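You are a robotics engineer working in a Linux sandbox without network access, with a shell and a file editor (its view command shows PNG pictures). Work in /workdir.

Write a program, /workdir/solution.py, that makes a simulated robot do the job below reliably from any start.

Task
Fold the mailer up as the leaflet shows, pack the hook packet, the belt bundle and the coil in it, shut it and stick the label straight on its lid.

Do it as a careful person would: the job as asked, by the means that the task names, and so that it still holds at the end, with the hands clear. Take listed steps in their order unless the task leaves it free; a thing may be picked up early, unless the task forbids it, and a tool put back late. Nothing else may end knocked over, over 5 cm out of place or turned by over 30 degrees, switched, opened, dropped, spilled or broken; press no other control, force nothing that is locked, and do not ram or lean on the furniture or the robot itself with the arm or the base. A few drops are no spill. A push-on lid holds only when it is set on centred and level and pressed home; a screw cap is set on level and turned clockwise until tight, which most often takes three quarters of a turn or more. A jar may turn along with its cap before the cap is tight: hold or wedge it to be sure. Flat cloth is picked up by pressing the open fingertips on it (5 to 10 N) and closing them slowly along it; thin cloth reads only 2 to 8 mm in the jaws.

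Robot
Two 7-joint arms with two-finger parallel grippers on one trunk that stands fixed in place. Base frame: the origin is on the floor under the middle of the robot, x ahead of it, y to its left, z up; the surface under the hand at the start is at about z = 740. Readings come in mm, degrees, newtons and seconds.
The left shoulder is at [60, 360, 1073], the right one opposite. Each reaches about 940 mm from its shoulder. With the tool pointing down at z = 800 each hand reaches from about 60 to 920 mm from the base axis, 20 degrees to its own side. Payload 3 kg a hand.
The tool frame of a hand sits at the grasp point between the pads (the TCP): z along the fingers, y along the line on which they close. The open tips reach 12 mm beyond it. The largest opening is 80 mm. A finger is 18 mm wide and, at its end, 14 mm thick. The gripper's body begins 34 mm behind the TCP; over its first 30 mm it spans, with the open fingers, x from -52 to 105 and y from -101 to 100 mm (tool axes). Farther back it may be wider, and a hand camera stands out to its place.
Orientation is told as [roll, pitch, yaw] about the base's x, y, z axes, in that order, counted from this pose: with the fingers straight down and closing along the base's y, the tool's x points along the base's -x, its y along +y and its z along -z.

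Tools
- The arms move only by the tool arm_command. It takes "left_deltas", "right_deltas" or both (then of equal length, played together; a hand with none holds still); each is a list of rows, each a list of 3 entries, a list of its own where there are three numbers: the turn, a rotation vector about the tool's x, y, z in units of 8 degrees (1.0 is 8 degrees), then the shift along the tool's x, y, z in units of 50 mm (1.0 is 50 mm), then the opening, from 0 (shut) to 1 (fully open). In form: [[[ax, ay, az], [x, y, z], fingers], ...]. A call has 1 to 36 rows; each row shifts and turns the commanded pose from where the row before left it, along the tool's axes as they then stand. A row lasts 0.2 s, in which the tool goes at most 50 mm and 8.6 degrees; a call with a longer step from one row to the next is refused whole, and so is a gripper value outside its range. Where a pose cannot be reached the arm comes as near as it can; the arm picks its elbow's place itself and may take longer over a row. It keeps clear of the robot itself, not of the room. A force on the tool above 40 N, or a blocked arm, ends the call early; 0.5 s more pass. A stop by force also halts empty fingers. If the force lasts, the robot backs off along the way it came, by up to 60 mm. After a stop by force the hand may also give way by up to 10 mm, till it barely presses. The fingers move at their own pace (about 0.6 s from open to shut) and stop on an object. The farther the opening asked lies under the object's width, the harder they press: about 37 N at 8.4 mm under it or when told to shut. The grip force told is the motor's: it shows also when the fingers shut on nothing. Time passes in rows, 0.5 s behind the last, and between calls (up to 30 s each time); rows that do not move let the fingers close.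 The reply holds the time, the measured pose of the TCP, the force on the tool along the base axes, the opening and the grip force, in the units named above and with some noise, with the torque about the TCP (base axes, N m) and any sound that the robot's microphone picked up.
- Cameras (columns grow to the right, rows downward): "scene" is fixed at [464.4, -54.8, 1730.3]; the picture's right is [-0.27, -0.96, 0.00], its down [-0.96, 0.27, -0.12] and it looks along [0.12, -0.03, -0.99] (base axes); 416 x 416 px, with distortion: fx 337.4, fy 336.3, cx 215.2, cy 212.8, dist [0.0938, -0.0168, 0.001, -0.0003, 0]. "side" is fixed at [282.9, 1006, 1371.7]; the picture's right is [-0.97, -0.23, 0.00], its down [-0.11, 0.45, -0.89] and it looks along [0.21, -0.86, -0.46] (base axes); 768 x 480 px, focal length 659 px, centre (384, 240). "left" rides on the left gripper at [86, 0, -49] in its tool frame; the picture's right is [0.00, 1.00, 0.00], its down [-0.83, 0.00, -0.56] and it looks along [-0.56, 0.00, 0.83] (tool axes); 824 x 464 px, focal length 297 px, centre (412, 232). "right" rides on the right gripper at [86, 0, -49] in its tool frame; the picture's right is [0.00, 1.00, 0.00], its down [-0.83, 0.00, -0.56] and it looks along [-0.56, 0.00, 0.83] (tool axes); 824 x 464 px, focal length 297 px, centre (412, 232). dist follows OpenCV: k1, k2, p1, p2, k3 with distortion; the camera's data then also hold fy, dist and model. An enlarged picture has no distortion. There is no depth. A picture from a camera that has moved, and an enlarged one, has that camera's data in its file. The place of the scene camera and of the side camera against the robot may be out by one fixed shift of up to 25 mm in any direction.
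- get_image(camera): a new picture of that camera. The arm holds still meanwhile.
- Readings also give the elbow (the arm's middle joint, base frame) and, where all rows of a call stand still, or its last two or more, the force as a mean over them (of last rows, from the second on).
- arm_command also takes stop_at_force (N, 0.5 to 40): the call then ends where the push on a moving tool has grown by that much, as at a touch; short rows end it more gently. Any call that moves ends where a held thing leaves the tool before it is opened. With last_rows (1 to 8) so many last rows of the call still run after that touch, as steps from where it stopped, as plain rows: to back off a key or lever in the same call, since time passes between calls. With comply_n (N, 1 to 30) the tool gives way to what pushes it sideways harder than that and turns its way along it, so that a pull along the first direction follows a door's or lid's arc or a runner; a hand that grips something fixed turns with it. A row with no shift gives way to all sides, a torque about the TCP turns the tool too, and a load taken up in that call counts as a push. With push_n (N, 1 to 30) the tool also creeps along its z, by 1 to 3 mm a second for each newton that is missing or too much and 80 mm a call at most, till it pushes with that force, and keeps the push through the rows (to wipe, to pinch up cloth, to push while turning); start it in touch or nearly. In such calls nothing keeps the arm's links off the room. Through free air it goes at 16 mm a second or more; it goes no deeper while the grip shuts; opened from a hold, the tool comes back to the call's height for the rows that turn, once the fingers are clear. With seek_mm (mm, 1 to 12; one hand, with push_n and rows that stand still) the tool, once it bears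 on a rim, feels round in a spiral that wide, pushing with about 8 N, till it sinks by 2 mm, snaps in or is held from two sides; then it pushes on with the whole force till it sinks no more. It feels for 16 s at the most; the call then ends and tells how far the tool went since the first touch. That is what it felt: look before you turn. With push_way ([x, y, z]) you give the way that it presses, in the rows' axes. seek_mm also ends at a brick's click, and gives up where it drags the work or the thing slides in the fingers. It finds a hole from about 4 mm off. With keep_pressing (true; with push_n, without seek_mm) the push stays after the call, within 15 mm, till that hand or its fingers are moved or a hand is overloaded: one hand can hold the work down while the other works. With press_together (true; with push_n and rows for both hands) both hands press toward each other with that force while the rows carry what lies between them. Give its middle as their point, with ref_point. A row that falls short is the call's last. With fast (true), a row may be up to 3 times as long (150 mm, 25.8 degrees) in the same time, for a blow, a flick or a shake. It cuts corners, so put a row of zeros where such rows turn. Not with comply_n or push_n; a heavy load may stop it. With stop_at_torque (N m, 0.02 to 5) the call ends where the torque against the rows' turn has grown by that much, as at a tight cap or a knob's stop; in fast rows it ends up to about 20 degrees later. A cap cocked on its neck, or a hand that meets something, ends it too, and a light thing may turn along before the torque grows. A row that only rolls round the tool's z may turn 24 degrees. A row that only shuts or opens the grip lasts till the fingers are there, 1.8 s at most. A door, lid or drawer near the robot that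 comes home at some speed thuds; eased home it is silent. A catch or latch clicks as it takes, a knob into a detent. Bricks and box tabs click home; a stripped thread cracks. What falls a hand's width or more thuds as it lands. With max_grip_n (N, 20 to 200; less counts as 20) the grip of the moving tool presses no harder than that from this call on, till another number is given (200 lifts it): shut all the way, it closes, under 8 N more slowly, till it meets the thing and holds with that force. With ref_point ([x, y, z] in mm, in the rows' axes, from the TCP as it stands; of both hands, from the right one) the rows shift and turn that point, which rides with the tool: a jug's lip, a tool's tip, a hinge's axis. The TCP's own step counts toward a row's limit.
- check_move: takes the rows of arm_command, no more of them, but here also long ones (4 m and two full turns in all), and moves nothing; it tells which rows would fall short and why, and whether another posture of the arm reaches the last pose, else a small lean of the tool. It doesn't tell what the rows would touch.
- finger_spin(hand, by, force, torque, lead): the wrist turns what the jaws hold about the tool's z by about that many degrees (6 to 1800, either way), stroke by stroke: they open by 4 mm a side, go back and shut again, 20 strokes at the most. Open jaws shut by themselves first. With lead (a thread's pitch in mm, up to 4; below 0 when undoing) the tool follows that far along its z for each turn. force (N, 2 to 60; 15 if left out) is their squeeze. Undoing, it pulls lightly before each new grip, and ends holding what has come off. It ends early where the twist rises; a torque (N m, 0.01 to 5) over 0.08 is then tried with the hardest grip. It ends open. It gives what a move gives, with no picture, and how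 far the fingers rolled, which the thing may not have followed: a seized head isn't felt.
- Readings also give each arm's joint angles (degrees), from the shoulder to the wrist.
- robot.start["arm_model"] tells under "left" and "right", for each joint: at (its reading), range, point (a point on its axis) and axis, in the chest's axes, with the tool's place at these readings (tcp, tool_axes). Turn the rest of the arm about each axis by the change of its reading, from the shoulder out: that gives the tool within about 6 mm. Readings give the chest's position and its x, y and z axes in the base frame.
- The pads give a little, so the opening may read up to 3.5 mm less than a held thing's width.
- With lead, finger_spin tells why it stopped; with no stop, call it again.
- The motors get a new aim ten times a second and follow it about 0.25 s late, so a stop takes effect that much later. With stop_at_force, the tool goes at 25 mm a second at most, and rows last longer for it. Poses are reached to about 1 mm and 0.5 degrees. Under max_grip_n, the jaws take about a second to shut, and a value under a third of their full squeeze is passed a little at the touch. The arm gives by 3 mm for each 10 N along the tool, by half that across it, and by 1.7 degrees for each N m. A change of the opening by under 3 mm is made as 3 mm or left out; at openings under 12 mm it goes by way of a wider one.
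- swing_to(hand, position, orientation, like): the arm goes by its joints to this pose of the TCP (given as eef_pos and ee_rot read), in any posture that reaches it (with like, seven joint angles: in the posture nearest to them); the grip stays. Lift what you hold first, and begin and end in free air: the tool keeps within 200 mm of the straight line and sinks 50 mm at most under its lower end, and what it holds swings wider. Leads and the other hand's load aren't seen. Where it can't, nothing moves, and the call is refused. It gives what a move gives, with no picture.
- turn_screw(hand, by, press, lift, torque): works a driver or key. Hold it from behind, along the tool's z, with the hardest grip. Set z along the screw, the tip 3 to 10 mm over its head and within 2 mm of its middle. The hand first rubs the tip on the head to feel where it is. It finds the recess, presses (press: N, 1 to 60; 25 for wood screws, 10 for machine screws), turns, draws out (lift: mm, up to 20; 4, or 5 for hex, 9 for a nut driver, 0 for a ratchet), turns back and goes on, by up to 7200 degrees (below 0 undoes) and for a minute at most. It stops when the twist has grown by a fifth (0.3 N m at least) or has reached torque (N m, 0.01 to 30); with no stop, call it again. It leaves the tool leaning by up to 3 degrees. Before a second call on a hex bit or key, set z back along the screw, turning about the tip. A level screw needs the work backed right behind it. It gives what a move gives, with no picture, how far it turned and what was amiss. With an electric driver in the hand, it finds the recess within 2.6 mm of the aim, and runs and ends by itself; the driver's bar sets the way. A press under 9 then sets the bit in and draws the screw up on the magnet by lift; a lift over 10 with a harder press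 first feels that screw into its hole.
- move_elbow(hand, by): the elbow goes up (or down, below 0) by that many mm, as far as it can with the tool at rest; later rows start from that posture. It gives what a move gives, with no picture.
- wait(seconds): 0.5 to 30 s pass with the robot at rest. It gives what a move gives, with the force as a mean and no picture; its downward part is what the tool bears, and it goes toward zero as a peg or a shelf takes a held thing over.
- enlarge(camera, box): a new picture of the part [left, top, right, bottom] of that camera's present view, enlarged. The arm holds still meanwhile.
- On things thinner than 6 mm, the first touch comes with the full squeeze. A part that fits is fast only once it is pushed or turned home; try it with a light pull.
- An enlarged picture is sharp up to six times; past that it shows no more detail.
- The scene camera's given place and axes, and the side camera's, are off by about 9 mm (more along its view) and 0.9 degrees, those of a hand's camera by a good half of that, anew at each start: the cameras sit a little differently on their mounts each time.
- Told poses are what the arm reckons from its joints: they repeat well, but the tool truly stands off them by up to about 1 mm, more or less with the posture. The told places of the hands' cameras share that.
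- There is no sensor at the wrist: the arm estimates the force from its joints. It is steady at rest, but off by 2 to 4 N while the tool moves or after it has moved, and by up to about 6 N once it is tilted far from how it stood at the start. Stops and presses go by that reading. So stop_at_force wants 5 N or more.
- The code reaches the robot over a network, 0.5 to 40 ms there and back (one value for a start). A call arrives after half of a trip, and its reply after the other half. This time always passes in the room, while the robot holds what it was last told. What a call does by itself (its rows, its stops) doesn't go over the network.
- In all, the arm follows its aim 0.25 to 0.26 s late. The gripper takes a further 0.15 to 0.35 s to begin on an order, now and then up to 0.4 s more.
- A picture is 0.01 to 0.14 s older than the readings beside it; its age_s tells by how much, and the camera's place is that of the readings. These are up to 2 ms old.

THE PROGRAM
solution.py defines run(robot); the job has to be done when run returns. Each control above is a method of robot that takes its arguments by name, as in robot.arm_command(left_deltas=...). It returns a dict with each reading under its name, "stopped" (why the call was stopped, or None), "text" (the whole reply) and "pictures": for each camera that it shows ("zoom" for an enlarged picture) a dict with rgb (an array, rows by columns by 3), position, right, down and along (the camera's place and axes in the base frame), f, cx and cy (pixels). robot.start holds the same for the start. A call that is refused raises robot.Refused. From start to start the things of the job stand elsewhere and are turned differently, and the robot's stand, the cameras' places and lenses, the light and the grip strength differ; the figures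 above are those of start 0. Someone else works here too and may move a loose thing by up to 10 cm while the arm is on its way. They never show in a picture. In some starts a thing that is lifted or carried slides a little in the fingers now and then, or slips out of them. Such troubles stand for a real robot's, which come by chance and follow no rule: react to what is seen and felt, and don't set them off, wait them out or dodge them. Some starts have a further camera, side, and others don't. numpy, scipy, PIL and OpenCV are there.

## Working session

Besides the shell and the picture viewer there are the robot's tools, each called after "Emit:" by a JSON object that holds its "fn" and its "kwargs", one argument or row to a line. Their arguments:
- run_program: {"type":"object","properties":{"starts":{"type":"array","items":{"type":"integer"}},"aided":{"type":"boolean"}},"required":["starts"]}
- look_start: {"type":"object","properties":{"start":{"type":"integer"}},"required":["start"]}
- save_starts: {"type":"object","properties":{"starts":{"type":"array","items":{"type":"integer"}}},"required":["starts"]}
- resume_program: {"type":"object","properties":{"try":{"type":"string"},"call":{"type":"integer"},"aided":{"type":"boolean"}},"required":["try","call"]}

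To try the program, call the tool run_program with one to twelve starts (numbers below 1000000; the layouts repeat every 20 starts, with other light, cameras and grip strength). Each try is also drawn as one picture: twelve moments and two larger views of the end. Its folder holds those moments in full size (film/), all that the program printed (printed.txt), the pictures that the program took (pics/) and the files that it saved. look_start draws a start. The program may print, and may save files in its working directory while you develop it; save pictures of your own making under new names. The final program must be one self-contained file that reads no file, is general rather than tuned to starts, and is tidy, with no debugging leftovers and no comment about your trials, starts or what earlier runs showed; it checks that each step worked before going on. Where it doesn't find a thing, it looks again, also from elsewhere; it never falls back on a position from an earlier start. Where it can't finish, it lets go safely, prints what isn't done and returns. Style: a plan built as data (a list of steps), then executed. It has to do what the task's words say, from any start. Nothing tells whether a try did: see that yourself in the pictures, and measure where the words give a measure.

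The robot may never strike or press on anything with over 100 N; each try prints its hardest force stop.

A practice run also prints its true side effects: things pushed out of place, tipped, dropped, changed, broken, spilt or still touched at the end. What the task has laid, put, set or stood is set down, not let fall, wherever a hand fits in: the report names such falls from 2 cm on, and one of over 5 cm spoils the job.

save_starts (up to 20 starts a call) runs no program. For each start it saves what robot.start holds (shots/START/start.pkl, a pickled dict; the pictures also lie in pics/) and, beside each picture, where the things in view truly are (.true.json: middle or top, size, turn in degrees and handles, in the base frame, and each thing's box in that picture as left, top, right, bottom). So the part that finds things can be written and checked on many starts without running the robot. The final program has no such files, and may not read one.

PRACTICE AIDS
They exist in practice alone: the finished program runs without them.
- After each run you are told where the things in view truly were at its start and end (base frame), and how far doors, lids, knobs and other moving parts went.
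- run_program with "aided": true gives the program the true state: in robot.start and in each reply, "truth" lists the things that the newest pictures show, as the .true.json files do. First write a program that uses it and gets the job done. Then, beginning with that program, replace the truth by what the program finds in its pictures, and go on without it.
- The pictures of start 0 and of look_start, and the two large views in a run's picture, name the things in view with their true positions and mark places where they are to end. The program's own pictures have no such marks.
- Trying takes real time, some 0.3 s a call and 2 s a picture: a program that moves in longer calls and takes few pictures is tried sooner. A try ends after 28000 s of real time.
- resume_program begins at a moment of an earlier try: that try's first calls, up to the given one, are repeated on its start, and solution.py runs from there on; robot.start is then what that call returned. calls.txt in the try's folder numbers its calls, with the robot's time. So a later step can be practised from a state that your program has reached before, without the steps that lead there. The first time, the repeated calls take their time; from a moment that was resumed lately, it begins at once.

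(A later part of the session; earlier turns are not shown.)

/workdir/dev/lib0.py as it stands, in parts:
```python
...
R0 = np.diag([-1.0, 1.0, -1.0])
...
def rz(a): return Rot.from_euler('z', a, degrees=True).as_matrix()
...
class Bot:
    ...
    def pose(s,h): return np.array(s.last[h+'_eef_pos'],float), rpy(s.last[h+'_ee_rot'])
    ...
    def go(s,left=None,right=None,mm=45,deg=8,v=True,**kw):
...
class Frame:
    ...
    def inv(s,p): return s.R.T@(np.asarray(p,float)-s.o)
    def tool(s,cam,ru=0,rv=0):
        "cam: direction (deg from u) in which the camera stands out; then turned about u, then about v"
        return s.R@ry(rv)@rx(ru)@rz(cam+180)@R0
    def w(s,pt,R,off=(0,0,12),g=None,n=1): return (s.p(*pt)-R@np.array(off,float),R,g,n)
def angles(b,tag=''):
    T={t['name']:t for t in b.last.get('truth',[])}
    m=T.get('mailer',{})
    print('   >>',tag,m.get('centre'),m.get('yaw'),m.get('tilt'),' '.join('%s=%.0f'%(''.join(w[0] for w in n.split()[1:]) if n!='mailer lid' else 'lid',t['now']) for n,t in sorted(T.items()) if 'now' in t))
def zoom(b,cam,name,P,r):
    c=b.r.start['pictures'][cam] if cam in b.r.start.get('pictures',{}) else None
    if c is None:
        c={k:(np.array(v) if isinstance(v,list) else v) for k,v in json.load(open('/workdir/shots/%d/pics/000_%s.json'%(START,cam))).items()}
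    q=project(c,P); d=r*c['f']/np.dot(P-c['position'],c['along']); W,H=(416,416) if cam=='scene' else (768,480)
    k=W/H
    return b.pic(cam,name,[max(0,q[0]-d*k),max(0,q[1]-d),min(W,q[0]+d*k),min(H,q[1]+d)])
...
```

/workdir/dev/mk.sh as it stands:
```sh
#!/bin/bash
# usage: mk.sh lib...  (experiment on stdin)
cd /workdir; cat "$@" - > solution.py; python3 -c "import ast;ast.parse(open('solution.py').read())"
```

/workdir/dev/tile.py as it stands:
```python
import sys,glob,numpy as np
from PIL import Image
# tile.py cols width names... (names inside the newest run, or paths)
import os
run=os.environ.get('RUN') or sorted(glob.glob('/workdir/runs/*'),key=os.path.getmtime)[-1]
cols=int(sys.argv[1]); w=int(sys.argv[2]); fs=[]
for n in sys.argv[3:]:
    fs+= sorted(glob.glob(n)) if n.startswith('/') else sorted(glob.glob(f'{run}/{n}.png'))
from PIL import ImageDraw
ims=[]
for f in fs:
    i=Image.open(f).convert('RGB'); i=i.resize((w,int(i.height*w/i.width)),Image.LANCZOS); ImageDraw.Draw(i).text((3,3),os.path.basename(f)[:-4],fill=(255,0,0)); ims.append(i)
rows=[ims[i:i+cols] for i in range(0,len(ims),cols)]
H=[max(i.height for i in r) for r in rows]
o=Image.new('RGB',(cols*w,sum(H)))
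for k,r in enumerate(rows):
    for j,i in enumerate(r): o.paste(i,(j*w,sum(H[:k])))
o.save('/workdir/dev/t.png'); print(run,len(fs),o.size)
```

Emit:
{"fn": "run_program", "kwargs": {
  "starts": [0],
  "aided": true
}}

```text
start 0: the program ran to its end; ended at 24 s after 15 calls; force stops 0; side effects: sample box left side is still touched; picture: runs/007_start0/film.png
truly, at the start (base frame, mm): mailer middle [458.0, -29.0, 741.0], turned -102.0 degrees; hook packet middle [670.0, 162.0, 748.0], turned -180.0 degrees; mailer inside top [462.0, -30.0, 743.0], turned -102.0 degrees; belt bundle middle [433.0, 276.0, 748.0], turned 98.0 degrees; coil middle [629.0, 254.0, 748.0], turned -105.0 degrees; label middle [618.0, -351.0, 815.0], turned -90.0 degrees; mailer left inner wall middle [501.0, 179.0, 741.0], turned to 0.0 degrees (shut 90.0, open 0.0); mailer right back ear middle [518.0, -168.0, 741.0], turned to 0.0 degrees (shut 90.0, open 0.0); mailer right wall top middle [422.0, -202.0, 741.0], turned to 0.0 degrees (shut 90.0, open 0.0); mailer right outer wall middle [430.0, -164.0, 741.0], turned to -0.0 degrees (shut 90.0, open 0.0); mailer left wall top middle [494.0, 143.0, 741.0], turned to 0.0 degrees (shut 90.0, open 0.0); mailer right inner wall middle [414.0, -238.0, 741.0], turned to 0.0 degrees (shut 90.0, open 0.0); mailer right lid wing middle [605.0, -180.0, 741.0], turned to 0.0 degrees (shut 90.0, open 0.0); mailer left outer wall middle [486.0, 106.0, 741.0], turned to -0.0 degrees (shut 90.0, open 0.0); mailer right front ear middle [347.0, -133.0, 741.0], turned to -0.0 degrees (shut 90.0, open 0.0); mailer left front ear middle [398.0, 110.0, 741.0], turned to -0.0 degrees (shut 90.0, open 0.0)
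truly, at the end (base frame, mm): mailer middle [459.0, -30.0, 741.0], turned -102.0 degrees; hook packet middle [670.0, 162.0, 748.0], turned -180.0 degrees; mailer inside top [463.0, -31.0, 743.0], turned -102.0 degrees; belt bundle middle [433.0, 276.0, 748.0], turned 98.0 degrees; coil middle [629.0, 254.0, 748.0], turned -105.0 degrees; label middle [618.0, -351.0, 815.0], turned -90.0 degrees; mailer left outer wall middle [487.0, 105.0, 741.0], turned to -0.1 degrees (shut 90.0, open 0.0); mailer left wall top middle [494.0, 142.0, 741.0], turned to 0.9 degrees (shut 90.0, open 0.0); mailer left inner wall middle [502.0, 179.0, 742.0], turned to -0.0 degrees (shut 90.0, open 0.0); mailer front wall middle [373.0, -12.0, 742.0], turned to 1.3 degrees (shut 90.0, open 0.0); mailer left back ear middle [569.0, 74.0, 742.0], turned to 0.4 degrees (shut 90.0, open 0.0); mailer left front ear middle [399.0, 109.0, 742.0], turned to 0.3 degrees (shut 90.0, open 0.0); mailer right front ear middle [349.0, -134.0, 742.0], turned to -0.0 degrees (shut 90.0, open 0.0); mailer right outer wall middle [431.0, -165.0, 742.0], turned to -0.0 degrees (shut 90.0, open 0.0); mailer right wall top middle [424.0, -202.0, 742.0], turned to -0.0 degrees (shut 90.0, open 0.0); mailer back wall middle [546.0, -48.0, 742.0], turned to 0.0 degrees (shut 90.0, open 0.0)
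truly, parts that move: mailer left inner wall turns from 90 (shut) to 0 (open) degrees: 0 at the start, 0 to 0 on the way, -0 at the end; mailer right back ear turns from 90 (shut) to 0 (open) degrees: 0 at the start, 0 to 0 on the way, -0 at the end; mailer right wall top turns from 90 (shut) to 0 (open) degrees: 0 at the start, 0 to 0 on the way, -0 at the end; mailer right outer wall turns from 90 (shut) to 0 (open) degrees: -0 at the start, -0 to -0 on the way, -0 at the end; mailer left wall top turns from 90 (shut) to 0 (open) degrees: 0 at the start, 0 to 0.9 on the way, 0.9 at the end; mailer right inner wall turns from 90 (shut) to 0 (open) degrees: 0 at the start, 0 to 0 on the way, 0 at the end; mailer right lid wing turns from 90 (shut) to 0 (open) degrees: 0 at the start, 0 to 0 on the way, 0 at the end; mailer left outer wall turns from 90 (shut) to 0 (open) degrees: -0 at the start, -0.1 to -0 on the way, -0.1 at the end
[-0.97788082  0.20250938 -0.05233596]
t3.8 l p[488.5, 117.0, 757.7] err[0.1, -0.9, 0.7] rerr0.2 F[-0.5, 0.0, -0.2] w55.9 r p[359.7, -55.1, 764.5] err[-0.4, -0.4, 0.4] rerr0.2 F[0.0, 2.2, -0.2] w80.0  
t5.9 l p[489.2, 118.0, 755.1] err[0.8, 0.1, -1.9] rerr0.1 F[-7.0, 4.8, 27.4] w55.4  
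t6.9 r p[362.3, -55.5, 755.9] err[-0.7, -0.2, 0.6] rerr0.2 F[-0.2, 1.9, -1.3] w80.0  
t8.4 r p[367.2, -56.6, 755.3] err[-1.2, -0.2, 0.0] rerr0.1 F[-4.0, 1.8, -0.1] w80.0  
   >>  [459.0, -30.0, 741.0] -102.0 0 bw=0 fw=0 lbe=0 lfe=0 liw=-0 low=-0 lwt=1 rfe=-0 row=-0 rwt=-0
t9.5 r p[368.3, -56.2, 759.5] err[-0.5, 0.3, 0.7] rerr0.2 F[-0.6, -0.2, 0.6] w80.0  
   >>  [459.0, -30.0, 741.0] -101.0 0 bw=-0 fw=1 lbe=0 lfe=0 liw=-0 low=-0 lwt=1 rfe=-0 row=-0 rwt=-0
t10.7 r p[369.4, -56.7, 767.4] err[-0.5, 0.0, 0.5] rerr0.2 F[0.7, 0.5, -1.5] w80.0  
   >>  [459.0, -30.0, 741.0] -101.0 0 bw=0 fw=1 lbe=0 lfe=0 liw=-0 low=-0 lwt=1 rfe=-0 row=-0 rwt=-0
t12.4 r p[377.3, -58.6, 789.1] err[-0.8, -0.2, 0.6] rerr0.2 F[0.4, 0.7, -0.2] w80.0  
   >>  [459.0, -30.0, 741.0] -101.0 0 bw=0 fw=1 lbe=0 lfe=0 liw=-0 low=-0 lwt=1 rfe=-0 row=-0 rwt=-0
t13.7 r p[392.4, -61.2, 806.7] err[-0.6, 0.3, 0.9] rerr0.2 F[0.3, 0.7, -0.5] w80.0  
   >>  [459.0, -30.0, 741.0] -102.0 0 bw=0 fw=1 lbe=0 lfe=0 liw=-0 low=-0 lwt=1 rfe=-0 row=-0 rwt=-0
t15.3 r p[403.7, -63.5, 807.7] err[-0.4, 0.3, 0.6] rerr0.2 F[-1.8, 1.7, -1.3] w80.0  
   >>  [459.0, -30.0, 741.0] -102.0 0 bw=0 fw=1 lbe=0 lfe=0 liw=-0 low=-0 lwt=1 rfe=-0 row=-0 rwt=-0
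t16.7 r p[431.6, -69.9, 807.5] err[-0.9, -0.2, 0.4] rerr0.2 F[-0.2, 1.7, 0.7] w80.0  
   >>  [459.0, -30.0, 741.0] -102.0 0 bw=0 fw=1 lbe=0 lfe=0 liw=-0 low=-0 lwt=1 rbe=-0 rfe=-0 row=-0
t18.0 r p[388.3, -61.4, 807.8] err[-1.2, -0.6, 0.7] rerr0.3 F[0.3, 0.8, 0.1] w80.0  
   >>  [459.0, -30.0, 741.0] -102.0 0 bw=0 fw=1 lbe=0 lfe=0 liw=-0 low=-0 lwt=1 rfe=-0 row=-0 rwt=-0
   >>  [459.0, -30.0, 741.0] -102.0 0 bw=0 fw=1 lbe=0 lfe=0 liw=-0 low=-0 lwt=1 rfe=-0 row=-0 rwt=-0
```

```bash
cd /workdir; python3 dev/tile.py 3 500 a b c
```

```text
/workdir/runs/007_start0 3 (1500, 312)
```

View /workdir/dev/t.png

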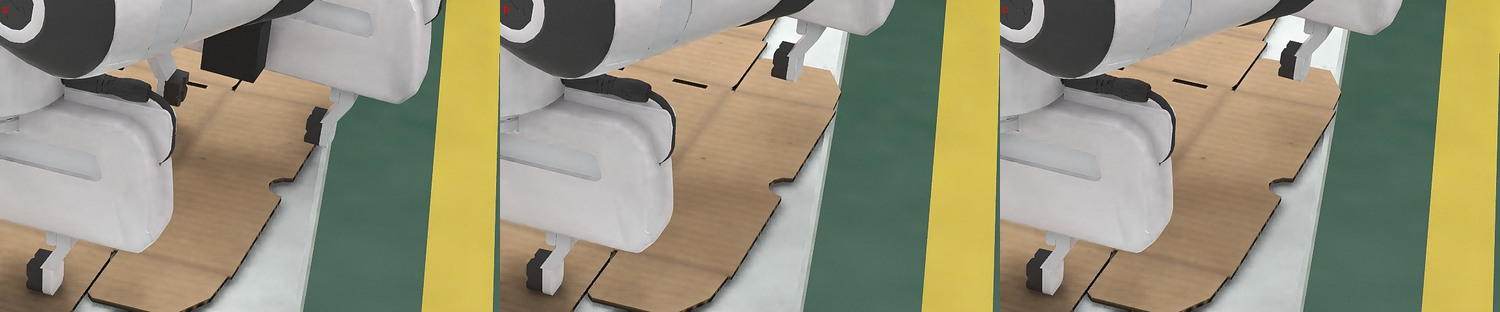

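```bash
cd /workdir; dev/mk.sh dev/lib0.py <<'E'
def run(robot):
    b=Bot(robot); M=Frame(458,-29,-101.7)
    RL=M.tool(90); RR=M.tool(0,ru=3)
    s=1 if (RR@[0,1,0])@M.R[:,1]<0 else -1
    F=(0,40*s,12); U=45
    b.go(left=[M.w((20,160,100),RL,g=0.9),M.w((20,160,5),RL,n=4)],right=[M.w((U,-130,60),RR,F,1),M.w((U,-130,10),RR,F,n=3)])
    b.go(left=[M.w((20,160,5),RL,n=8)],push_n=28,keep_pressing=True)
    b.go(right=[M.w((U,-124,0.9),RR,F,1,3)])
    way=(RR.T@M.R[:,1]).tolist()
    b.go(right=[(None,None,1,6)],push_n=10,push_way=way);angles(b)
    def up(dz,n):
        p,R=b.cmd['right']
        b.go(right=[(p+Z*dz,RR,1,n)],push_n=10,push_way=way);angles(b,M.inv(b.pose('right')[0]+RR@F).round(1))
    up(3,4);up(5,4)
    zoom(b,'side','a',M.p(0,-90,30),90)
    up(10,6);up(10,6)
    zoom(b,'side','b',M.p(0,-90,30),90)
E
```

```text
(no output)
```

Emit:
{"fn": "run_program", "kwargs": {
  "starts": [0],
  "aided": true
}}

```text
start 0: the program ran to its end; ended at 12 s after 10 calls; force stops 0; side effects: none; picture: runs/008_start0/film.png
truly, at the start (base frame, mm): mailer middle [458.0, -29.0, 741.0], turned -102.0 degrees; hook packet middle [670.0, 162.0, 748.0], turned -180.0 degrees; mailer inside top [462.0, -30.0, 743.0], turned -102.0 degrees; belt bundle middle [433.0, 276.0, 748.0], turned 98.0 degrees; coil middle [629.0, 254.0, 748.0], turned -105.0 degrees; label middle [618.0, -351.0, 815.0], turned -90.0 degrees; mailer left inner wall middle [501.0, 179.0, 741.0], turned to 0.0 degrees (shut 90.0, open 0.0); mailer right back ear middle [518.0, -168.0, 741.0], turned to 0.0 degrees (shut 90.0, open 0.0); mailer right wall top middle [422.0, -202.0, 741.0], turned to 0.0 degrees (shut 90.0, open 0.0); mailer right outer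 wall middle [430.0, -164.0, 741.0], turned to -0.0 degrees (shut 90.0, open 0.0); mailer left wall top middle [494.0, 143.0, 741.0], turned to 0.0 degrees (shut 90.0, open 0.0); mailer right inner wall middle [414.0, -238.0, 741.0], turned to 0.0 degrees (shut 90.0, open 0.0); mailer right lid wing middle [605.0, -180.0, 741.0], turned to 0.0 degrees (shut 90.0, open 0.0); mailer left outer wall middle [486.0, 106.0, 741.0], turned to -0.0 degrees (shut 90.0, open 0.0); mailer right front ear middle [347.0, -133.0, 741.0], turned to -0.0 degrees (shut 90.0, open 0.0); mailer left front ear middle [398.0, 110.0, 741.0], turned to -0.0 degrees (shut 90.0, open 0.0)
truly, at the end (base frame, mm): mailer middle [458.0, -29.0, 741.0], turned -102.0 degrees; hook packet middle [670.0, 162.0, 748.0], turned -180.0 degrees; mailer inside top [462.0, -30.0, 743.0], turned -102.0 degrees; belt bundle middle [433.0, 276.0, 748.0], turned 98.0 degrees; coil middle [629.0, 254.0, 748.0], turned -105.0 degrees; label middle [618.0, -351.0, 815.0], turned -90.0 degrees; mailer front wall middle [371.0, -11.0, 741.0], turned to 0.0 degrees (shut 90.0, open 0.0); mailer right front ear middle [347.0, -133.0, 741.0], turned to -0.0 degrees (shut 90.0, open 0.0); mailer left back ear middle [568.0, 74.0, 741.0], turned to 0.0 degrees (shut 90.0, open 0.0); mailer back wall middle [545.0, -47.0, 741.0], turned to -0.0 degrees (shut 90.0, open 0.0); mailer left lid wing middle [653.0, 50.0, 741.0], turned to 0.0 degrees (shut 90.0, open 0.0); mailer right outer wall middle [430.0, -164.0, 741.0], turned to -0.0 degrees (shut 90.0, open 0.0); mailer lid middle [630.0, -65.0, 741.0], turned to -0.0 degrees (shut 90.0, open 0.0); mailer right wall top middle [422.0, -202.0, 741.0], turned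 to 0.0 degrees (shut 90.0, open 0.0); mailer left outer wall middle [486.0, 106.0, 741.0], turned to -0.0 degrees (shut 90.0, open 0.0); mailer left front ear middle [398.0, 110.0, 741.0], turned to -0.0 degrees (shut 90.0, open 0.0)
truly, parts that move: mailer left inner wall turns from 90 (shut) to 0 (open) degrees: 0 at the start, 0 to 0 on the way, 0 at the end; mailer right back ear turns from 90 (shut) to 0 (open) degrees: 0 at the start, 0 to 0 on the way, 0 at the end; mailer right wall top turns from 90 (shut) to 0 (open) degrees: 0 at the start, 0 to 0 on the way, 0 at the end; mailer right outer wall turns from 90 (shut) to 0 (open) degrees: -0 at the start, -0 to -0 on the way, -0 at the end; mailer left wall top turns from 90 (shut) to 0 (open) degrees: 0 at the start, 0 to 0 on the way, 0 at the end; mailer right inner wall turns from 90 (shut) to 0 (open) degrees: 0 at the start, 0 to 0 on the way, 0 at the end; mailer right lid wing turns from 90 (shut) to 0 (open) degrees: 0 at the start, 0 to 0 on the way, 0 at the end; mailer left outer wall turns from 90 (shut) to 0 (open) degrees: -0 at the start, -0 to -0 on the way, -0 at the end
.5 F[-0.5, 0.0, -1.2] w72.0  ["left hand out of reach, approached as far as the arm can: row 8 (row 8: the arm would meet the robot's body; short by 0.0 mm and 0.0 degrees)"]
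t7.9 r p[362.9, -56.4, 757.7] err[-3.1, -0.5, 2.7] rerr0.1 F[-0.1, 1.8, -1.2] w80.0 stopped in row 3 (left hand): the arm was blocked (arm near the other  ['the left forearm leant on something, up to 9 N', 'stops so far: 1']
t8.6 r p[362.0, -57.0, 756.3] err[-0.9, -0.6, -1.4] rerr0.1 F[1.1, 0.6, -0.9] w80.0 stopped in row 1 (left hand): the arm was blocked (forearm on the othe ['the left forearm leant on something, up to 15 N', 'stops so far: 2']
   >>  [458.0, -29.0, 741.0] -102.0 0 bw=-0 fw=0 lbe=0 lfe=-0 llw=0 low=-0 lid=-0 rfe=-0 row=-0 rwt=0
t9.4 r p[361.4, -57.4, 755.9] err[-0.6, -0.4, -3.4] rerr0.3 F[0.6, 0.3, 0.2] w80.0 stopped in row 1 (left hand): the arm was blocked (forearm on the othe ["right hand out of reach, approached as far as the arm can: row 1 (row 1: the arm would meet the robot's body; short by 0.0 mm and 0.0 degrees)", 'the left forearm leant on something, up to 15 N', 'stops so far: 3']
   >> [  47.4 -128.2    1.8] [458.0, -29.0, 741.0] -102.0 0 bw=-0 fw=0 lbe=0 lfe=-0 llw=0 low=-0 lid=-0 rfe=-0 row=-0 rwt=0
t10.3 r p[362.8, -57.5, 755.9] err[1.4, -0.1, -5.0] rerr0.4 F[0.3, -0.2, -0.8] w80.0  ["right hand out of reach, approached as far as the arm can: row 1 (row 1: the arm would meet the robot's body; short by 0.0 mm and 0.0 degrees)", 'the right wrist leant on something, up to 12 N', 'stops so far: 3']
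   >> [  47.2 -126.8    1.8] [458.0, -29.0, 741.0] -102.0 0 bw=-0 fw=0 lbe=0 lfe=-0 llw=0 low=-0 lid=-0 rfe=-0 row=-0 rwt=0
t11.3 r p[362.5, -57.8, 756.0] err[-0.3, -0.3, -9.9] rerr0.4 F[0.6, 0.2, -1.1] w80.0  ["right hand out of reach, approached as far as the arm can: row 1 (row 1: the arm would meet the robot's body; short by 2.0 mm and 0.0 degrees)", 'the right wrist leant on something, up to 12 N', 'stops so far: 3']
   >> [  47.6 -127.     1.9] [458.0, -29.0, 741.0] -102.0 0 bw=-0 fw=0 lbe=0 lfe=-0 llw=0 low=-0 lid=-0 rfe=-0 row=-0 rwt=0
t12.1 r p[362.6, -57.8, 756.0] err[0.1, 0.0, -10.0] rerr0.4 F[0.6, 0.2, -1.0] w80.0  ["right hand out of reach, approached as far as the arm can: row 1 (row 1: the arm would meet the robot's body; short by 2.0 mm and 0.0 degrees)", 'the right wrist leant on something, up to 12 N', 'stops so far: 3']
   >> [  47.5 -126.9    1.9] [458.0, -29.0, 741.0] -102.0 0 bw=-0 fw=0 lbe=0 lfe=-0 llw=0 low=-0 lid=-0 rfe=-0 row=-0 rwt=0
```

```bash
cd /workdir; python3 dev/tile.py 2 600 a b
```

```text
/workdir/runs/008_start0 2 (1200, 375)
```

View /workdir/dev/t.png

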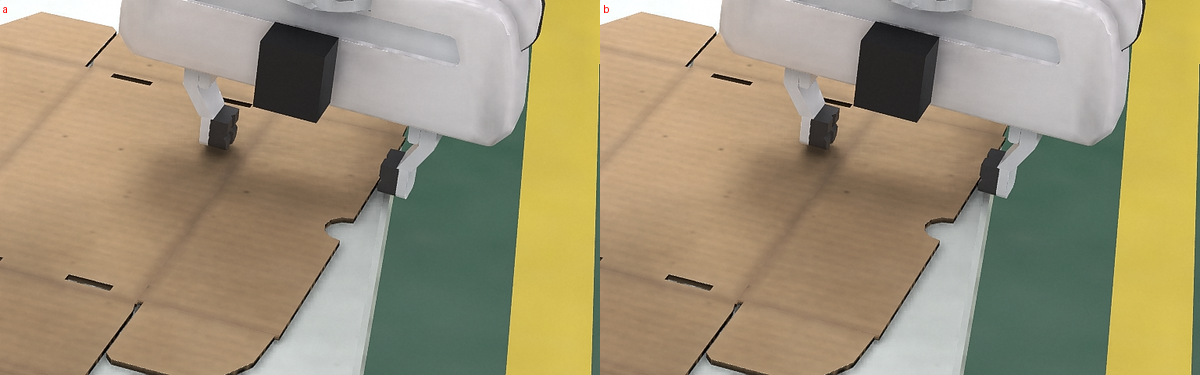

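```bash
cd /workdir; dev/mk.sh dev/lib0.py <<'E'
def run(robot):
    b=Bot(robot); M=Frame(458,-29,-101.7)
    RL=M.tool(180,rv=-12); RR=M.tool(0,ru=3,rv=8)
    s=1 if (RR@[0,1,0])@M.R[:,1]<0 else -1
    F=(0,40*s,12); U=35
    b.go(left=[M.w((-70,0,100),RL,g=0.9),M.w((-70,0,6),RL,n=4)],right=[M.w((U,-130,60),RR,F,1),M.w((U,-130,10),RR,F,n=3)],v=0)
    b.go(left=[M.w((-70,0,6),RL,n=8)],push_n=30,keep_pressing=True,push_way=(RL.T@-Z).tolist())
    b.go(right=[M.w((U,-124,1.6),RR,F,1,3)],v=0)
    way=(RR.T@M.R[:,1]).tolist()
    b.go(right=[(None,None,1,6)],push_n=9,push_way=way);angles(b)
    def up(dz,n):
        p,R=b.cmd['right']
        b.go(right=[(p+Z*dz,RR,1,n)],push_n=9,push_way=way);angles(b,M.inv(b.pose('right')[0]+RR@F).round(1))
    up(3,4);up(5,4)
    zoom(b,'side','a',M.p(0,-90,30),90)
    up(10,6)
    zoom(b,'side','b',M.p(0,-90,30),90)
E
```

```text
(no output)
```

Emit:
{"fn": "run_program", "kwargs": {
  "starts": [0],
  "aided": true
}}

```text
start 0: the program ran to its end; ended at 14 s after 9 calls; force stops 0; side effects: sample box is still touched; picture: runs/009_start0/film.png
truly, at the start (base frame, mm): mailer middle [458.0, -29.0, 741.0], turned -102.0 degrees; hook packet middle [670.0, 162.0, 748.0], turned -180.0 degrees; mailer inside top [462.0, -30.0, 743.0], turned -102.0 degrees; belt bundle middle [433.0, 276.0, 748.0], turned 98.0 degrees; coil middle [629.0, 254.0, 748.0], turned -105.0 degrees; label middle [618.0, -351.0, 815.0], turned -90.0 degrees; mailer left inner wall middle [501.0, 179.0, 741.0], turned to 0.0 degrees (shut 90.0, open 0.0); mailer right back ear middle [518.0, -168.0, 741.0], turned to 0.0 degrees (shut 90.0, open 0.0); mailer right wall top middle [422.0, -202.0, 741.0], turned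 to 0.0 degrees (shut 90.0, open 0.0); mailer right outer wall middle [430.0, -164.0, 741.0], turned to -0.0 degrees (shut 90.0, open 0.0); mailer left wall top middle [494.0, 143.0, 741.0], turned to 0.0 degrees (shut 90.0, open 0.0); mailer right inner wall middle [414.0, -238.0, 741.0], turned to 0.0 degrees (shut 90.0, open 0.0); mailer right lid wing middle [605.0, -180.0, 741.0], turned to 0.0 degrees (shut 90.0, open 0.0); mailer left outer wall middle [486.0, 106.0, 741.0], turned to -0.0 degrees (shut 90.0, open 0.0); mailer right front ear middle [347.0, -133.0, 741.0], turned to -0.0 degrees (shut 90.0, open 0.0); mailer left front ear middle [398.0, 110.0, 741.0], turned to -0.0 degrees (shut 90.0, open 0.0)
truly, at the end (base frame, mm): mailer middle [462.0, -30.0, 741.0], turned -101.0 degrees; hook packet middle [670.0, 162.0, 748.0], turned -180.0 degrees; mailer inside top [466.0, -31.0, 743.0], turned -101.0 degrees; belt bundle middle [433.0, 276.0, 748.0], turned 98.0 degrees; coil middle [629.0, 254.0, 748.0], turned -105.0 degrees; label middle [618.0, -351.0, 815.0], turned -90.0 degrees; mailer front wall middle [375.0, -14.0, 741.0], turned to 0.0 degrees (shut 90.0, open 0.0); mailer left outer wall middle [488.0, 105.0, 741.0], turned to 0.0 degrees (shut 90.0, open 0.0); mailer right front ear middle [353.0, -136.0, 742.0], turned to 0.0 degrees (shut 90.0, open 0.0); mailer left back ear middle [571.0, 75.0, 741.0], turned to 0.0 degrees (shut 90.0, open 0.0); mailer left front ear middle [400.0, 108.0, 741.0], turned to 0.0 degrees (shut 90.0, open 0.0); mailer left wall top middle [495.0, 143.0, 742.0], turned to -0.0 degrees (shut 90.0, open 0.0); mailer back wall middle [549.0, -47.0, 741.0], turned to 0.0 degrees (shut 90.0, open 0.0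); mailer right outer wall middle [436.0, -166.0, 742.0], turned to 0.0 degrees (shut 90.0, open 0.0); mailer left inner wall middle [502.0, 179.0, 742.0], turned to -0.0 degrees (shut 90.0, open 0.0); mailer right wall top middle [429.0, -203.0, 742.0], turned to -0.0 degrees (shut 90.0, open 0.0)
truly, parts that move: mailer left inner wall turns from 90 (shut) to 0 (open) degrees: 0 at the start, 0 to 0 on the way, -0 at the end; mailer right back ear turns from 90 (shut) to 0 (open) degrees: 0 at the start, 0 to 0 on the way, 0 at the end; mailer right wall top turns from 90 (shut) to 0 (open) degrees: 0 at the start, 0 to 0 on the way, -0 at the end; mailer right outer wall turns from 90 (shut) to 0 (open) degrees: -0 at the start, -0 to -0 on the way, 0 at the end; mailer left wall top turns from 90 (shut) to 0 (open) degrees: 0 at the start, 0 to 0 on the way, -0 at the end; mailer right inner wall turns from 90 (shut) to 0 (open) degrees: 0 at the start, 0 to 0 on the way, 0 at the end; mailer right lid wing turns from 90 (shut) to 0 (open) degrees: 0 at the start, 0 to 0 on the way, 0 at the end; mailer left outer wall turns from 90 (shut) to 0 (open) degrees: -0 at the start, -0 to -0 on the way, 0 at the end
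t6.2 l p[472.7, 41.4, 756.6] err[-0.0, -0.6, -1.1] rerr0.3 F[-9.3, 4.6, 31.3] w72.0  
t9.0 r p[369.8, -49.3, 755.6] err[2.2, -1.3, 0.1] rerr0.3 F[-6.7, 0.3, 0.2] w80.0  
   >>  [459.0, -30.0, 741.0] -101.0 0 bw=0 fw=0 lbe=0 lfe=0 liw=-0 low=0 lwt=-0 rfe=0 row=0 rwt=-0
t10.3 r p[371.6, -50.3, 757.5] err[1.8, -1.0, -1.1] rerr0.4 F[-7.1, 0.3, -1.2] w80.0  
   >> [  36.4 -119.6    3.6] [461.0, -30.0, 741.0] -101.0 0 bw=0 fw=2 lbe=0 lfe=0 liw=-0 low=0 lwt=-0 rfe=0 row=0 rwt=-0
t11.7 r p[372.8, -50.6, 761.6] err[1.2, -0.3, -0.9] rerr0.1 F[-8.9, 0.0, -1.3] w80.0  
   >> [  36.5 -118.4    7.7] [462.0, -30.0, 741.0] -101.0 0 bw=0 fw=5 lbe=0 lfe=0 liw=-0 low=0 lwt=-0 rfe=0 row=0 rwt=-0
t13.8 r p[377.8, -50.0, 772.8] err[5.0, 0.6, 1.2] rerr0.6 F[0.1, 1.2, -0.8] w80.0  
   >> [  34.9 -113.6   18.9] [462.0, -30.0, 741.0] -101.0 0 bw=0 fw=0 lbe=0 lfe=0 liw=-0 low=0 lwt=-0 rfe=0 row=0 rwt=-0
```

```bash
cd /workdir; python3 dev/tile.py 2 600 a b
```

```text
/workdir/runs/009_start0 2 (1200, 375)
```

View /workdir/dev/t.png

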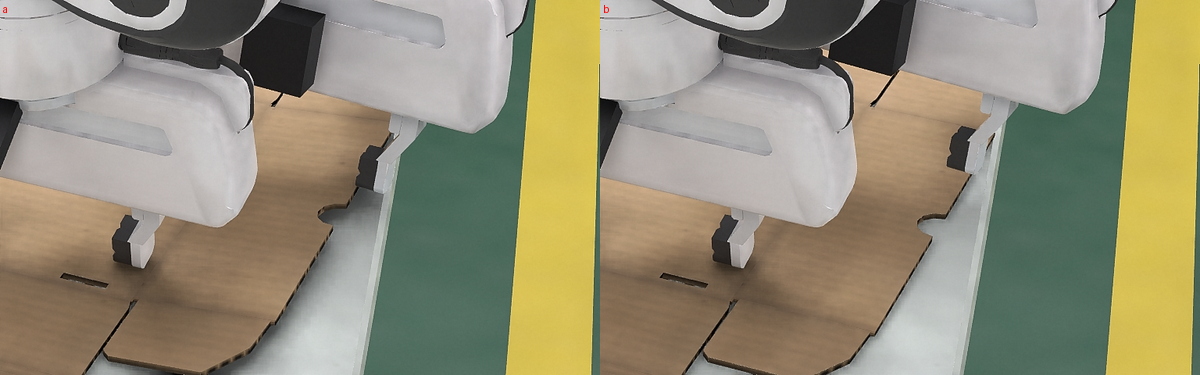

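```bash
cd /workdir; dev/mk.sh dev/lib0.py <<'E'
def run(robot):
    b=Bot(robot); M=Frame(458,-29,-101.7)
    RL=M.tool(180)
    b.go(left=[M.w((-40,0,100),RL,g=0.9),M.w((-40,0,5),RL,n=4)],right=[([400,-300,1000],R0)],v=0)
    b.go(left=[M.w((-40,0,5),RL,n=4)],push_n=10,v=0)
    p,R=b.cmd['left']
    b.go(left=[(p+[-70,0,0],rz(11.7)@R,None,8)],push_n=10);angles(b)
    p,R=b.cmd['left']
    b.go(left=[(p+[0,0,30],R)],v=0)
    m=b.T['mailer']; M=Frame(*m['centre'][:2],m['yaw'])
    RL=M.tool(180,rv=-5)
    b.go(left=[M.w((-190,0,30),RL,g=0.9),M.w((-190,0,5),RL,n=3)],v=0)
    b.go(left=[M.w((-190,0,5),RL,n=6)],push_n=25,keep_pressing=True)
    RR=M.tool(0,ru=30); F=(0,40,12) if (RR@[0,1,0])@M.R[:,1]<0 else (0,-40,12)
    U=-30
    b.go(right=[M.w((U,-145,80),RR,F,1),M.w((U,-145,-12),RR,F,1,4),M.w((U,-117,-12),RR,F,1,3)]);angles(b)
    zoom(b,'side','a',M.p(0,-90,30),120)
    def arc(a,r=62,d=-12):
        a=np.radians(a); return M.w((U,-54-r*np.cos(a)+d*np.sin(a),1.5+r*np.sin(a)+d*np.cos(a)),RR,F)
    def st(*w):
        b.go(right=list(w)+[w[-1]]*3);angles(b)
    st(arc(0))
    st(arc(5),arc(10)); st(arc(15),arc(20)); st(arc(25),arc(30));st(arc(20),arc(10),arc(0))
    st(*[arc(a) for a in (10,20,30,40,50,60)])
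    zoom(b,'side','b',M.p(0,-90,30),120)
    st(*[arc(a) for a in (50,40,30,20,10,0)])
E
```

```text
(no output)
```

Emit:
{"fn": "run_program", "kwargs": {
  "starts": [0],
  "aided": true
}}

```text
start 0: the program ran to its end; ended at 22 s after 16 calls; force stops 9, the hardest at 65 N; side effects: sample box left inner is still touched; picture: runs/010_start0/film.png
truly, at the start (base frame, mm): mailer middle [458.0, -29.0, 741.0], turned -102.0 degrees; hook packet middle [670.0, 162.0, 748.0], turned -180.0 degrees; mailer inside top [462.0, -30.0, 743.0], turned -102.0 degrees; belt bundle middle [433.0, 276.0, 748.0], turned 98.0 degrees; coil middle [629.0, 254.0, 748.0], turned -105.0 degrees; label middle [618.0, -351.0, 815.0], turned -90.0 degrees; mailer left inner wall middle [501.0, 179.0, 741.0], turned to 0.0 degrees (shut 90.0, open 0.0); mailer right back ear middle [518.0, -168.0, 741.0], turned to 0.0 degrees (shut 90.0, open 0.0); mailer right wall top middle [422.0, -202.0, 741.0], turned to 0.0 degrees (shut 90.0, open 0.0); mailer right outer wall middle [430.0, -164.0, 741.0], turned to -0.0 degrees (shut 90.0, open 0.0); mailer left wall top middle [494.0, 143.0, 741.0], turned to 0.0 degrees (shut 90.0, open 0.0); mailer right inner wall middle [414.0, -238.0, 741.0], turned to 0.0 degrees (shut 90.0, open 0.0); mailer right lid wing middle [605.0, -180.0, 741.0], turned to 0.0 degrees (shut 90.0, open 0.0); mailer left outer wall middle [486.0, 106.0, 741.0], turned to -0.0 degrees (shut 90.0, open 0.0); mailer right front ear middle [347.0, -133.0, 741.0], turned to -0.0 degrees (shut 90.0, open 0.0); mailer left front ear middle [398.0, 110.0, 741.0], turned to -0.0 degrees (shut 90.0, open 0.0)
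truly, at the end (base frame, mm): mailer middle [453.0, -31.0, 742.0], turned -101.0 degrees; hook packet middle [670.0, 162.0, 748.0], turned -180.0 degrees; mailer inside top [457.0, -32.0, 743.0], turned -101.0 degrees; belt bundle middle [433.0, 276.0, 748.0], turned 98.0 degrees; coil middle [629.0, 254.0, 748.0], turned -105.0 degrees; label middle [618.0, -351.0, 815.0], turned -90.0 degrees; mailer left wall top middle [486.0, 142.0, 742.0], turned to -0.1 degrees (shut 90.0, open 0.0); mailer left inner wall middle [493.0, 178.0, 742.0], turned to 0.1 degrees (shut 90.0, open 0.0); mailer front wall middle [366.0, -14.0, 742.0], turned to 0.1 degrees (shut 90.0, open 0.0); mailer left outer wall middle [479.0, 105.0, 742.0], turned to 0.0 degrees (shut 90.0, open 0.0); mailer left front ear middle [390.0, 107.0, 742.0], turned to 0.0 degrees (shut 90.0, open 0.0); mailer left back ear middle [561.0, 74.0, 742.0], turned to 0.0 degrees (shut 90.0, open 0.0); mailer right front ear middle [344.0, -136.0, 742.0], turned to 0.0 degrees (shut 90.0, open 0.0); mailer left lid wing middle [647.0, 51.0, 742.0], turned to 0.0 degrees (shut 90.0, open 0.0); mailer right outer wall middle [427.0, -166.0, 742.0], turned to 0.1 degrees (shut 90.0, open 0.0); mailer back wall middle [540.0, -48.0, 742.0], turned to -0.0 degrees (shut 90.0, open 0.0)
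truly, parts that move: mailer left inner wall turns from 90 (shut) to 0 (open) degrees: 0 at the start, 0 to 0.6 on the way, 0.1 at the end; mailer right back ear turns from 90 (shut) to 0 (open) degrees: 0 at the start, 0 to 0 on the way, 0 at the end; mailer right wall top turns from 90 (shut) to 0 (open) degrees: 0 at the start, 0 to 0 on the way, 0 at the end; mailer right outer wall turns from 90 (shut) to 0 (open) degrees: -0 at the start, -0 to 0.3 on the way, 0.1 at the end; mailer left wall top turns from 90 (shut) to 0 (open) degrees: 0 at the start, -0.5 to 0 on the way, -0.1 at the end; mailer right inner wall turns from 90 (shut) to 0 (open) degrees: 0 at the start, 0 to 0 on the way, -0 at the end; mailer right lid wing turns from 90 (shut) to 0 (open) degrees: 0 at the start, 0 to 0 on the way, 0 at the end; mailer left outer wall turns from 90 (shut) to 0 (open) degrees: -0 at the start, -0 to -0 on the way, 0 at the end
rfe=0 row=0
t11.0 l p[488.6, 157.8, 755.5] err[0.1, 0.3, -1.5] rerr0.5 F[-7.0, 5.9, 27.1] w72.2  ['stops so far: 1, the hardest at 40 N']
t14.8 r p[344.6, 21.8, 758.0] err[-26.4, 5.5, -0.4] rerr0.4 F[-0.2, 0.9, -0.3] w80.0 stopped in row 17 (right hand): the force on the tool passed its limit ['stops so far: 2, the hardest at 40 N']
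   >>  [452.0, -31.0, 741.0] -101.0 0 bw=-0 fw=0 lbe=0 lfe=0 liw=0 llw=0 low=0 lwt=-0 rfe=0 row=0
t16.1 r p[346.9, 21.9, 757.1] err[-25.1, 5.8, -2.8] rerr3.4 F[-3.4, -0.1, 0.3] w80.0 stopped in row 3 (right hand): the force on the tool passed its limit  ['stops so far: 3, the hardest at 48 N']
   >>  [452.0, -31.0, 742.0] -101.0 0 bw=-0 fw=0 lbe=0 lfe=0 liw=0 llw=0 low=0 lwt=-0 rfe=0 row=0
t17.1 r p[346.5, 21.9, 757.5] err[-24.3, 5.6, -13.3] rerr2.7 F[-4.2, 3.3, -0.8] w80.0 stopped in row 3 (right hand): the force on the tool passed its limit  ['stops so far: 4, the hardest at 48 N']
   >>  [452.0, -31.0, 742.0] -101.0 0 bw=-0 fw=0 lbe=0 lfe=0 liw=0 llw=0 low=0 lwt=-0 rfe=0 row=0
t18.0 r p[346.4, 20.5, 760.1] err[-25.2, 4.3, -21.7] rerr2.7 F[-2.7, 1.8, -1.5] w80.0 stopped in row 2 (right hand): the force on the tool passed its limit  ['stops so far: 5, the hardest at 48 N']
   >>  [453.0, -31.0, 742.0] -101.0 0 bw=-0 fw=0 lbe=0 lfe=0 liw=0 llw=0 low=0 lwt=-0 rfe=0 row=0
t18.9 r p[346.6, 19.0, 764.1] err[-27.6, 3.3, -28.4] rerr3.0 F[-4.6, 0.6, -0.2] w80.0 stopped in row 2 (right hand): the force on the tool passed its limit  ['stops so far: 6, the hardest at 48 N']
   >>  [453.0, -31.0, 742.0] -101.0 0 bw=-0 fw=0 lbe=0 lfe=0 liw=0 llw=0 low=0 lwt=-0 rfe=0 row=0
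t19.8 r p[346.6, 18.3, 765.0] err[-25.4, 2.2, 5.1] rerr2.8 F[-3.1, 1.2, -0.4] w80.0 stopped in row 2 (right hand): the force on the tool passed its limit  ['stops so far: 7, the hardest at 48 N']
   >>  [453.0, -31.0, 742.0] -101.0 0 bw=-0 fw=0 lbe=0 lfe=0 liw=0 llw=0 low=0 lwt=-0 rfe=0 row=0
t20.7 r p[346.9, 17.9, 764.7] err[-45.3, 5.7, -54.9] rerr3.6 F[-3.2, 0.1, -2.3] w80.0 stopped in row 3 (right hand): the force on the tool passed its limit  ['stops so far: 8, the hardest at 65 N']
   >>  [453.0, -31.0, 742.0] -101.0 0 bw=-0 fw=0 lbe=0 lfe=0 liw=0 llw=0 low=0 lwt=-0 rfe=0 row=0
t22.0 r p[346.7, 16.8, 768.2] err[-25.3, 0.7, 8.3] rerr3.4 F[-3.8, 3.2, -1.1] w80.0 stopped in row 2 (right hand): the force on the tool passed its limit  ['stops so far: 9, the hardest at 65 N']
   >>  [453.0, -31.0, 742.0] -101.0 0 bw=-0 fw=0 lbe=0 lfe=0 liw=0 llw=0 low=0 lwt=-0 rfe=0 row=0
```

```bash
cd /workdir; python3 dev/tile.py 2 600 a b
```

```text
/workdir/runs/010_start0 2 (1200, 375)
```

View /workdir/dev/t.png

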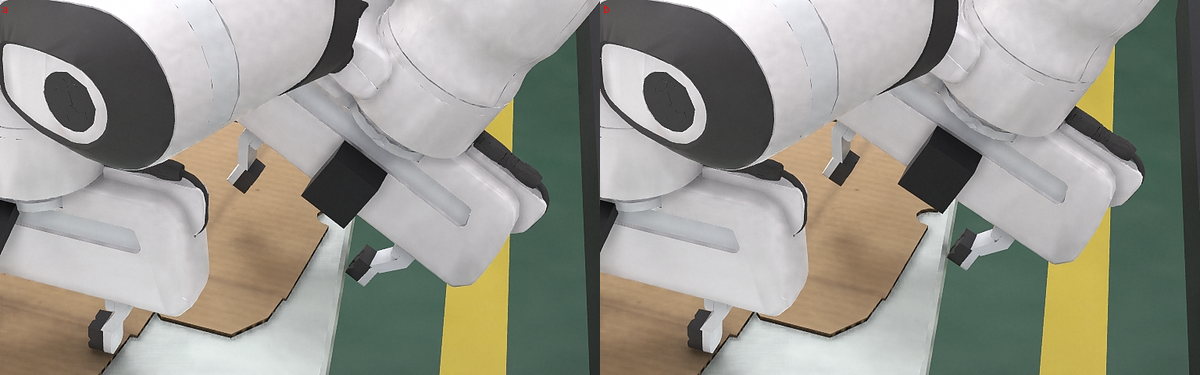

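```bash
cd /workdir; head -4 runs/010_start0/printed.txt; cat runs/010_start0/calls.txt | head -5 | cut -c1-200
```

```text
t6.6 l p[450.1, 10.5, 755.7] err[53.6, 0.5, 0.5] rerr8.8 F[0.2, -0.3, -0.6] w72.0 stopped in row 4 (left hand): the force on the tool passed its limit a ['stops so far: 1, the hardest at 40 N']
   >>  [452.0, -30.0, 741.0] -101.0 0 bw=0 fw=0 lbe=0 lfe=0 liw=-0 low=0 lwt=-0 lid=-0 rfe=0 row=0
t11.0 l p[488.6, 157.8, 755.5] err[0.1, 0.3, -1.5] rerr0.5 F[-7.0, 5.9, 27.1] w72.2  ['stops so far: 1, the hardest at 40 N']
t14.8 r p[344.6, 21.8, 758.0] err[-26.4, 5.5, -0.4] rerr0.4 F[-0.2, 0.9, -0.3] w80.0 stopped in row 17 (right hand): the force on the tool passed its limit ['stops so far: 2, the hardest at 40 N']
1 4.0 s arm_command
2 5.4 s arm_command
3 6.6 s arm_command
4 7.3 s arm_command
5 9.2 s arm_command
```

```bash
cd /workdir; dev/mk.sh dev/lib0.py <<'E'
def run(robot):
    b=Bot(robot); M=Frame(458,-29,-101.7)
    def mv(d,n,**k):
        p,R=b.cmd['left']
        b.go(left=[(p+d,R,None,n)],**k); print('      ',b.T['mailer']['centre'],b.T['mailer']['yaw'],b.last['left_wrist_torque'])
    mv([0,0,0],5,push_n=8)
    mv([-4,0,0],4,push_n=8)
    mv([-10,0,0],6,push_n=8)
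    mv([-20,0,0],6,push_n=8)
    mv([0,0,0],4,push_n=4)
    mv([-20,0,0],6,push_n=4)
    mv([0,0,0],4,push_n=8)
    mv([0,20,0],6,push_n=8)
E
```

```text
(no output)
```

Emit:
{"fn": "resume_program", "kwargs": {
  "try": "runs/010_start0",
  "call": 1,
  "aided": true
}}

```text
start 0: the program ran to its end; ended at 16 s after 8 calls; force stops 0; side effects: sample box is still touched; sample box front is still touched; picture: runs/011_start0/film.png
truly, at the start (base frame, mm): mailer middle [458.0, -29.0, 741.0], turned -102.0 degrees; hook packet middle [670.0, 162.0, 748.0], turned -180.0 degrees; mailer inside top [462.0, -30.0, 743.0], turned -102.0 degrees; belt bundle middle [433.0, 276.0, 748.0], turned 98.0 degrees; coil middle [629.0, 254.0, 748.0], turned -105.0 degrees; label middle [618.0, -351.0, 815.0], turned -90.0 degrees; mailer left inner wall middle [501.0, 179.0, 741.0], turned to 0.0 degrees (shut 90.0, open 0.0); mailer right back ear middle [518.0, -168.0, 741.0], turned to 0.0 degrees (shut 90.0, open 0.0); mailer right wall top middle [422.0, -202.0, 741.0], turned to 0.0 degrees (shut 90.0, open 0.0); mailer right outer wall middle [430.0, -164.0, 741.0], turned to -0.0 degrees (shut 90.0, open 0.0); mailer left wall top middle [494.0, 143.0, 741.0], turned to 0.0 degrees (shut 90.0, open 0.0); mailer right inner wall middle [414.0, -238.0, 741.0], turned to 0.0 degrees (shut 90.0, open 0.0); mailer right lid wing middle [605.0, -180.0, 741.0], turned to 0.0 degrees (shut 90.0, open 0.0); mailer left outer wall middle [486.0, 106.0, 741.0], turned to -0.0 degrees (shut 90.0, open 0.0); mailer right front ear middle [347.0, -133.0, 741.0], turned to -0.0 degrees (shut 90.0, open 0.0); mailer left front ear middle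 [398.0, 110.0, 741.0], turned to -0.0 degrees (shut 90.0, open 0.0)
truly, at the end (base frame, mm): mailer middle [438.0, -20.0, 741.0], turned -101.0 degrees; hook packet middle [670.0, 162.0, 748.0], turned -180.0 degrees; mailer inside top [442.0, -21.0, 743.0], turned -101.0 degrees; belt bundle middle [433.0, 276.0, 748.0], turned 98.0 degrees; coil middle [629.0, 254.0, 748.0], turned -105.0 degrees; label middle [618.0, -351.0, 815.0], turned -90.0 degrees; mailer front wall middle [352.0, -3.0, 741.0], turned to 0.0 degrees (shut 90.0, open 0.0); mailer left front ear middle [376.0, 118.0, 742.0], turned to 0.0 degrees (shut 90.0, open 0.0); mailer left outer wall middle [464.0, 116.0, 742.0], turned to 0.0 degrees (shut 90.0, open 0.0); mailer back wall middle [525.0, -37.0, 742.0], turned to 0.0 degrees (shut 90.0, open 0.0); mailer left wall top middle [472.0, 153.0, 742.0], turned to -0.0 degrees (shut 90.0, open 0.0); mailer left back ear middle [547.0, 85.0, 742.0], turned to 0.0 degrees (shut 90.0, open 0.0); mailer right front ear middle [329.0, -125.0, 742.0], turned to 0.0 degrees (shut 90.0, open 0.0); mailer left inner wall middle [479.0, 189.0, 742.0], turned to -0.0 degrees (shut 90.0, open 0.0); mailer right outer wall middle [412.0, -155.0, 742.0], turned to 0.0 degrees (shut 90.0, open 0.0); mailer right back ear middle [500.0, -158.0, 742.0], turned to 0.0 degrees (shut 90.0, open 0.0)
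truly, parts that move: mailer left inner wall turns from 90 (shut) to 0 (open) degrees: 0 at the start, 0 to 0 on the way, -0 at the end; mailer right back ear turns from 90 (shut) to 0 (open) degrees: 0 at the start, 0 to 0 on the way, 0 at the end; mailer right wall top turns from 90 (shut) to 0 (open) degrees: 0 at the start, 0 to 0 on the way, 0 at the end; mailer right outer wall turns from 90 (shut) to 0 (open) degrees: -0 at the start, -0 to -0 on the way, 0 at the end; mailer left wall top turns from 90 (shut) to 0 (open) degrees: 0 at the start, 0 to 0 on the way, -0 at the end; mailer right inner wall turns from 90 (shut) to 0 (open) degrees: 0 at the start, 0 to 0 on the way, 0 at the end; mailer right lid wing turns from 90 (shut) to 0 (open) degrees: 0 at the start, 0 to 0 on the way, 0 at the end; mailer left outer wall turns from 90 (shut) to 0 (open) degrees: -0 at the start, -0 to -0 on the way, 0 at the end
t5.6 l p[466.4, 10.1, 755.2] err[-0.1, 0.3, -2.5] rerr0.1 F[-3.4, 2.4, 8.4] w72.0  
       [458.0, -29.0, 741.0] -102.0 [0.06, -0.14, -0.01]
t6.9 l p[463.3, 10.3, 755.3] err[0.9, 0.2, 0.1] rerr0.1 F[1.3, 1.2, 7.4] w72.0  
       [457.0, -30.0, 741.0] -102.0 [-0.01, -0.08, -0.07]
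t8.6 l p[453.3, 10.5, 755.3] err[0.0, 0.2, 0.0] rerr0.0 F[2.4, 2.1, 8.4] w71.8  
       [453.0, -30.0, 741.0] -101.0 [-0.13, -0.05, -0.1]
t10.4 l p[432.7, 10.7, 755.2] err[-0.6, 0.2, -0.1] rerr0.0 F[0.7, 1.2, 6.4] w72.0  
       [445.0, -31.0, 741.0] -101.0 [0.02, -0.09, 0.01]
t11.7 l p[431.6, 11.0, 755.2] err[-1.1, 0.3, 0.0] rerr0.0 F[0.1, 0.5, 4.2] w71.8  
       [445.0, -31.0, 741.0] -101.0 [0.04, -0.15, 0.09]
t13.4 l p[411.7, 11.2, 755.5] err[0.1, 0.2, 0.3] rerr0.1 F[0.7, 0.5, 3.2] w72.0  
       [438.0, -31.0, 741.0] -100.0 [0.19, -0.08, -0.02]
t14.7 l p[411.7, 11.0, 755.4] err[0.0, -0.2, -0.1] rerr0.0 F[-0.2, 3.2, 8.8] w72.0  
       [438.0, -31.0, 741.0] -100.0 [0.23, -0.05, -0.03]
t16.5 l p[411.5, 28.6, 755.4] err[-0.2, -2.4, 0.0] rerr0.1 F[-1.0, -3.6, 8.1] w72.0  
       [438.0, -20.0, 741.0] -101.0 [0.08, -0.07, -0.14]
```

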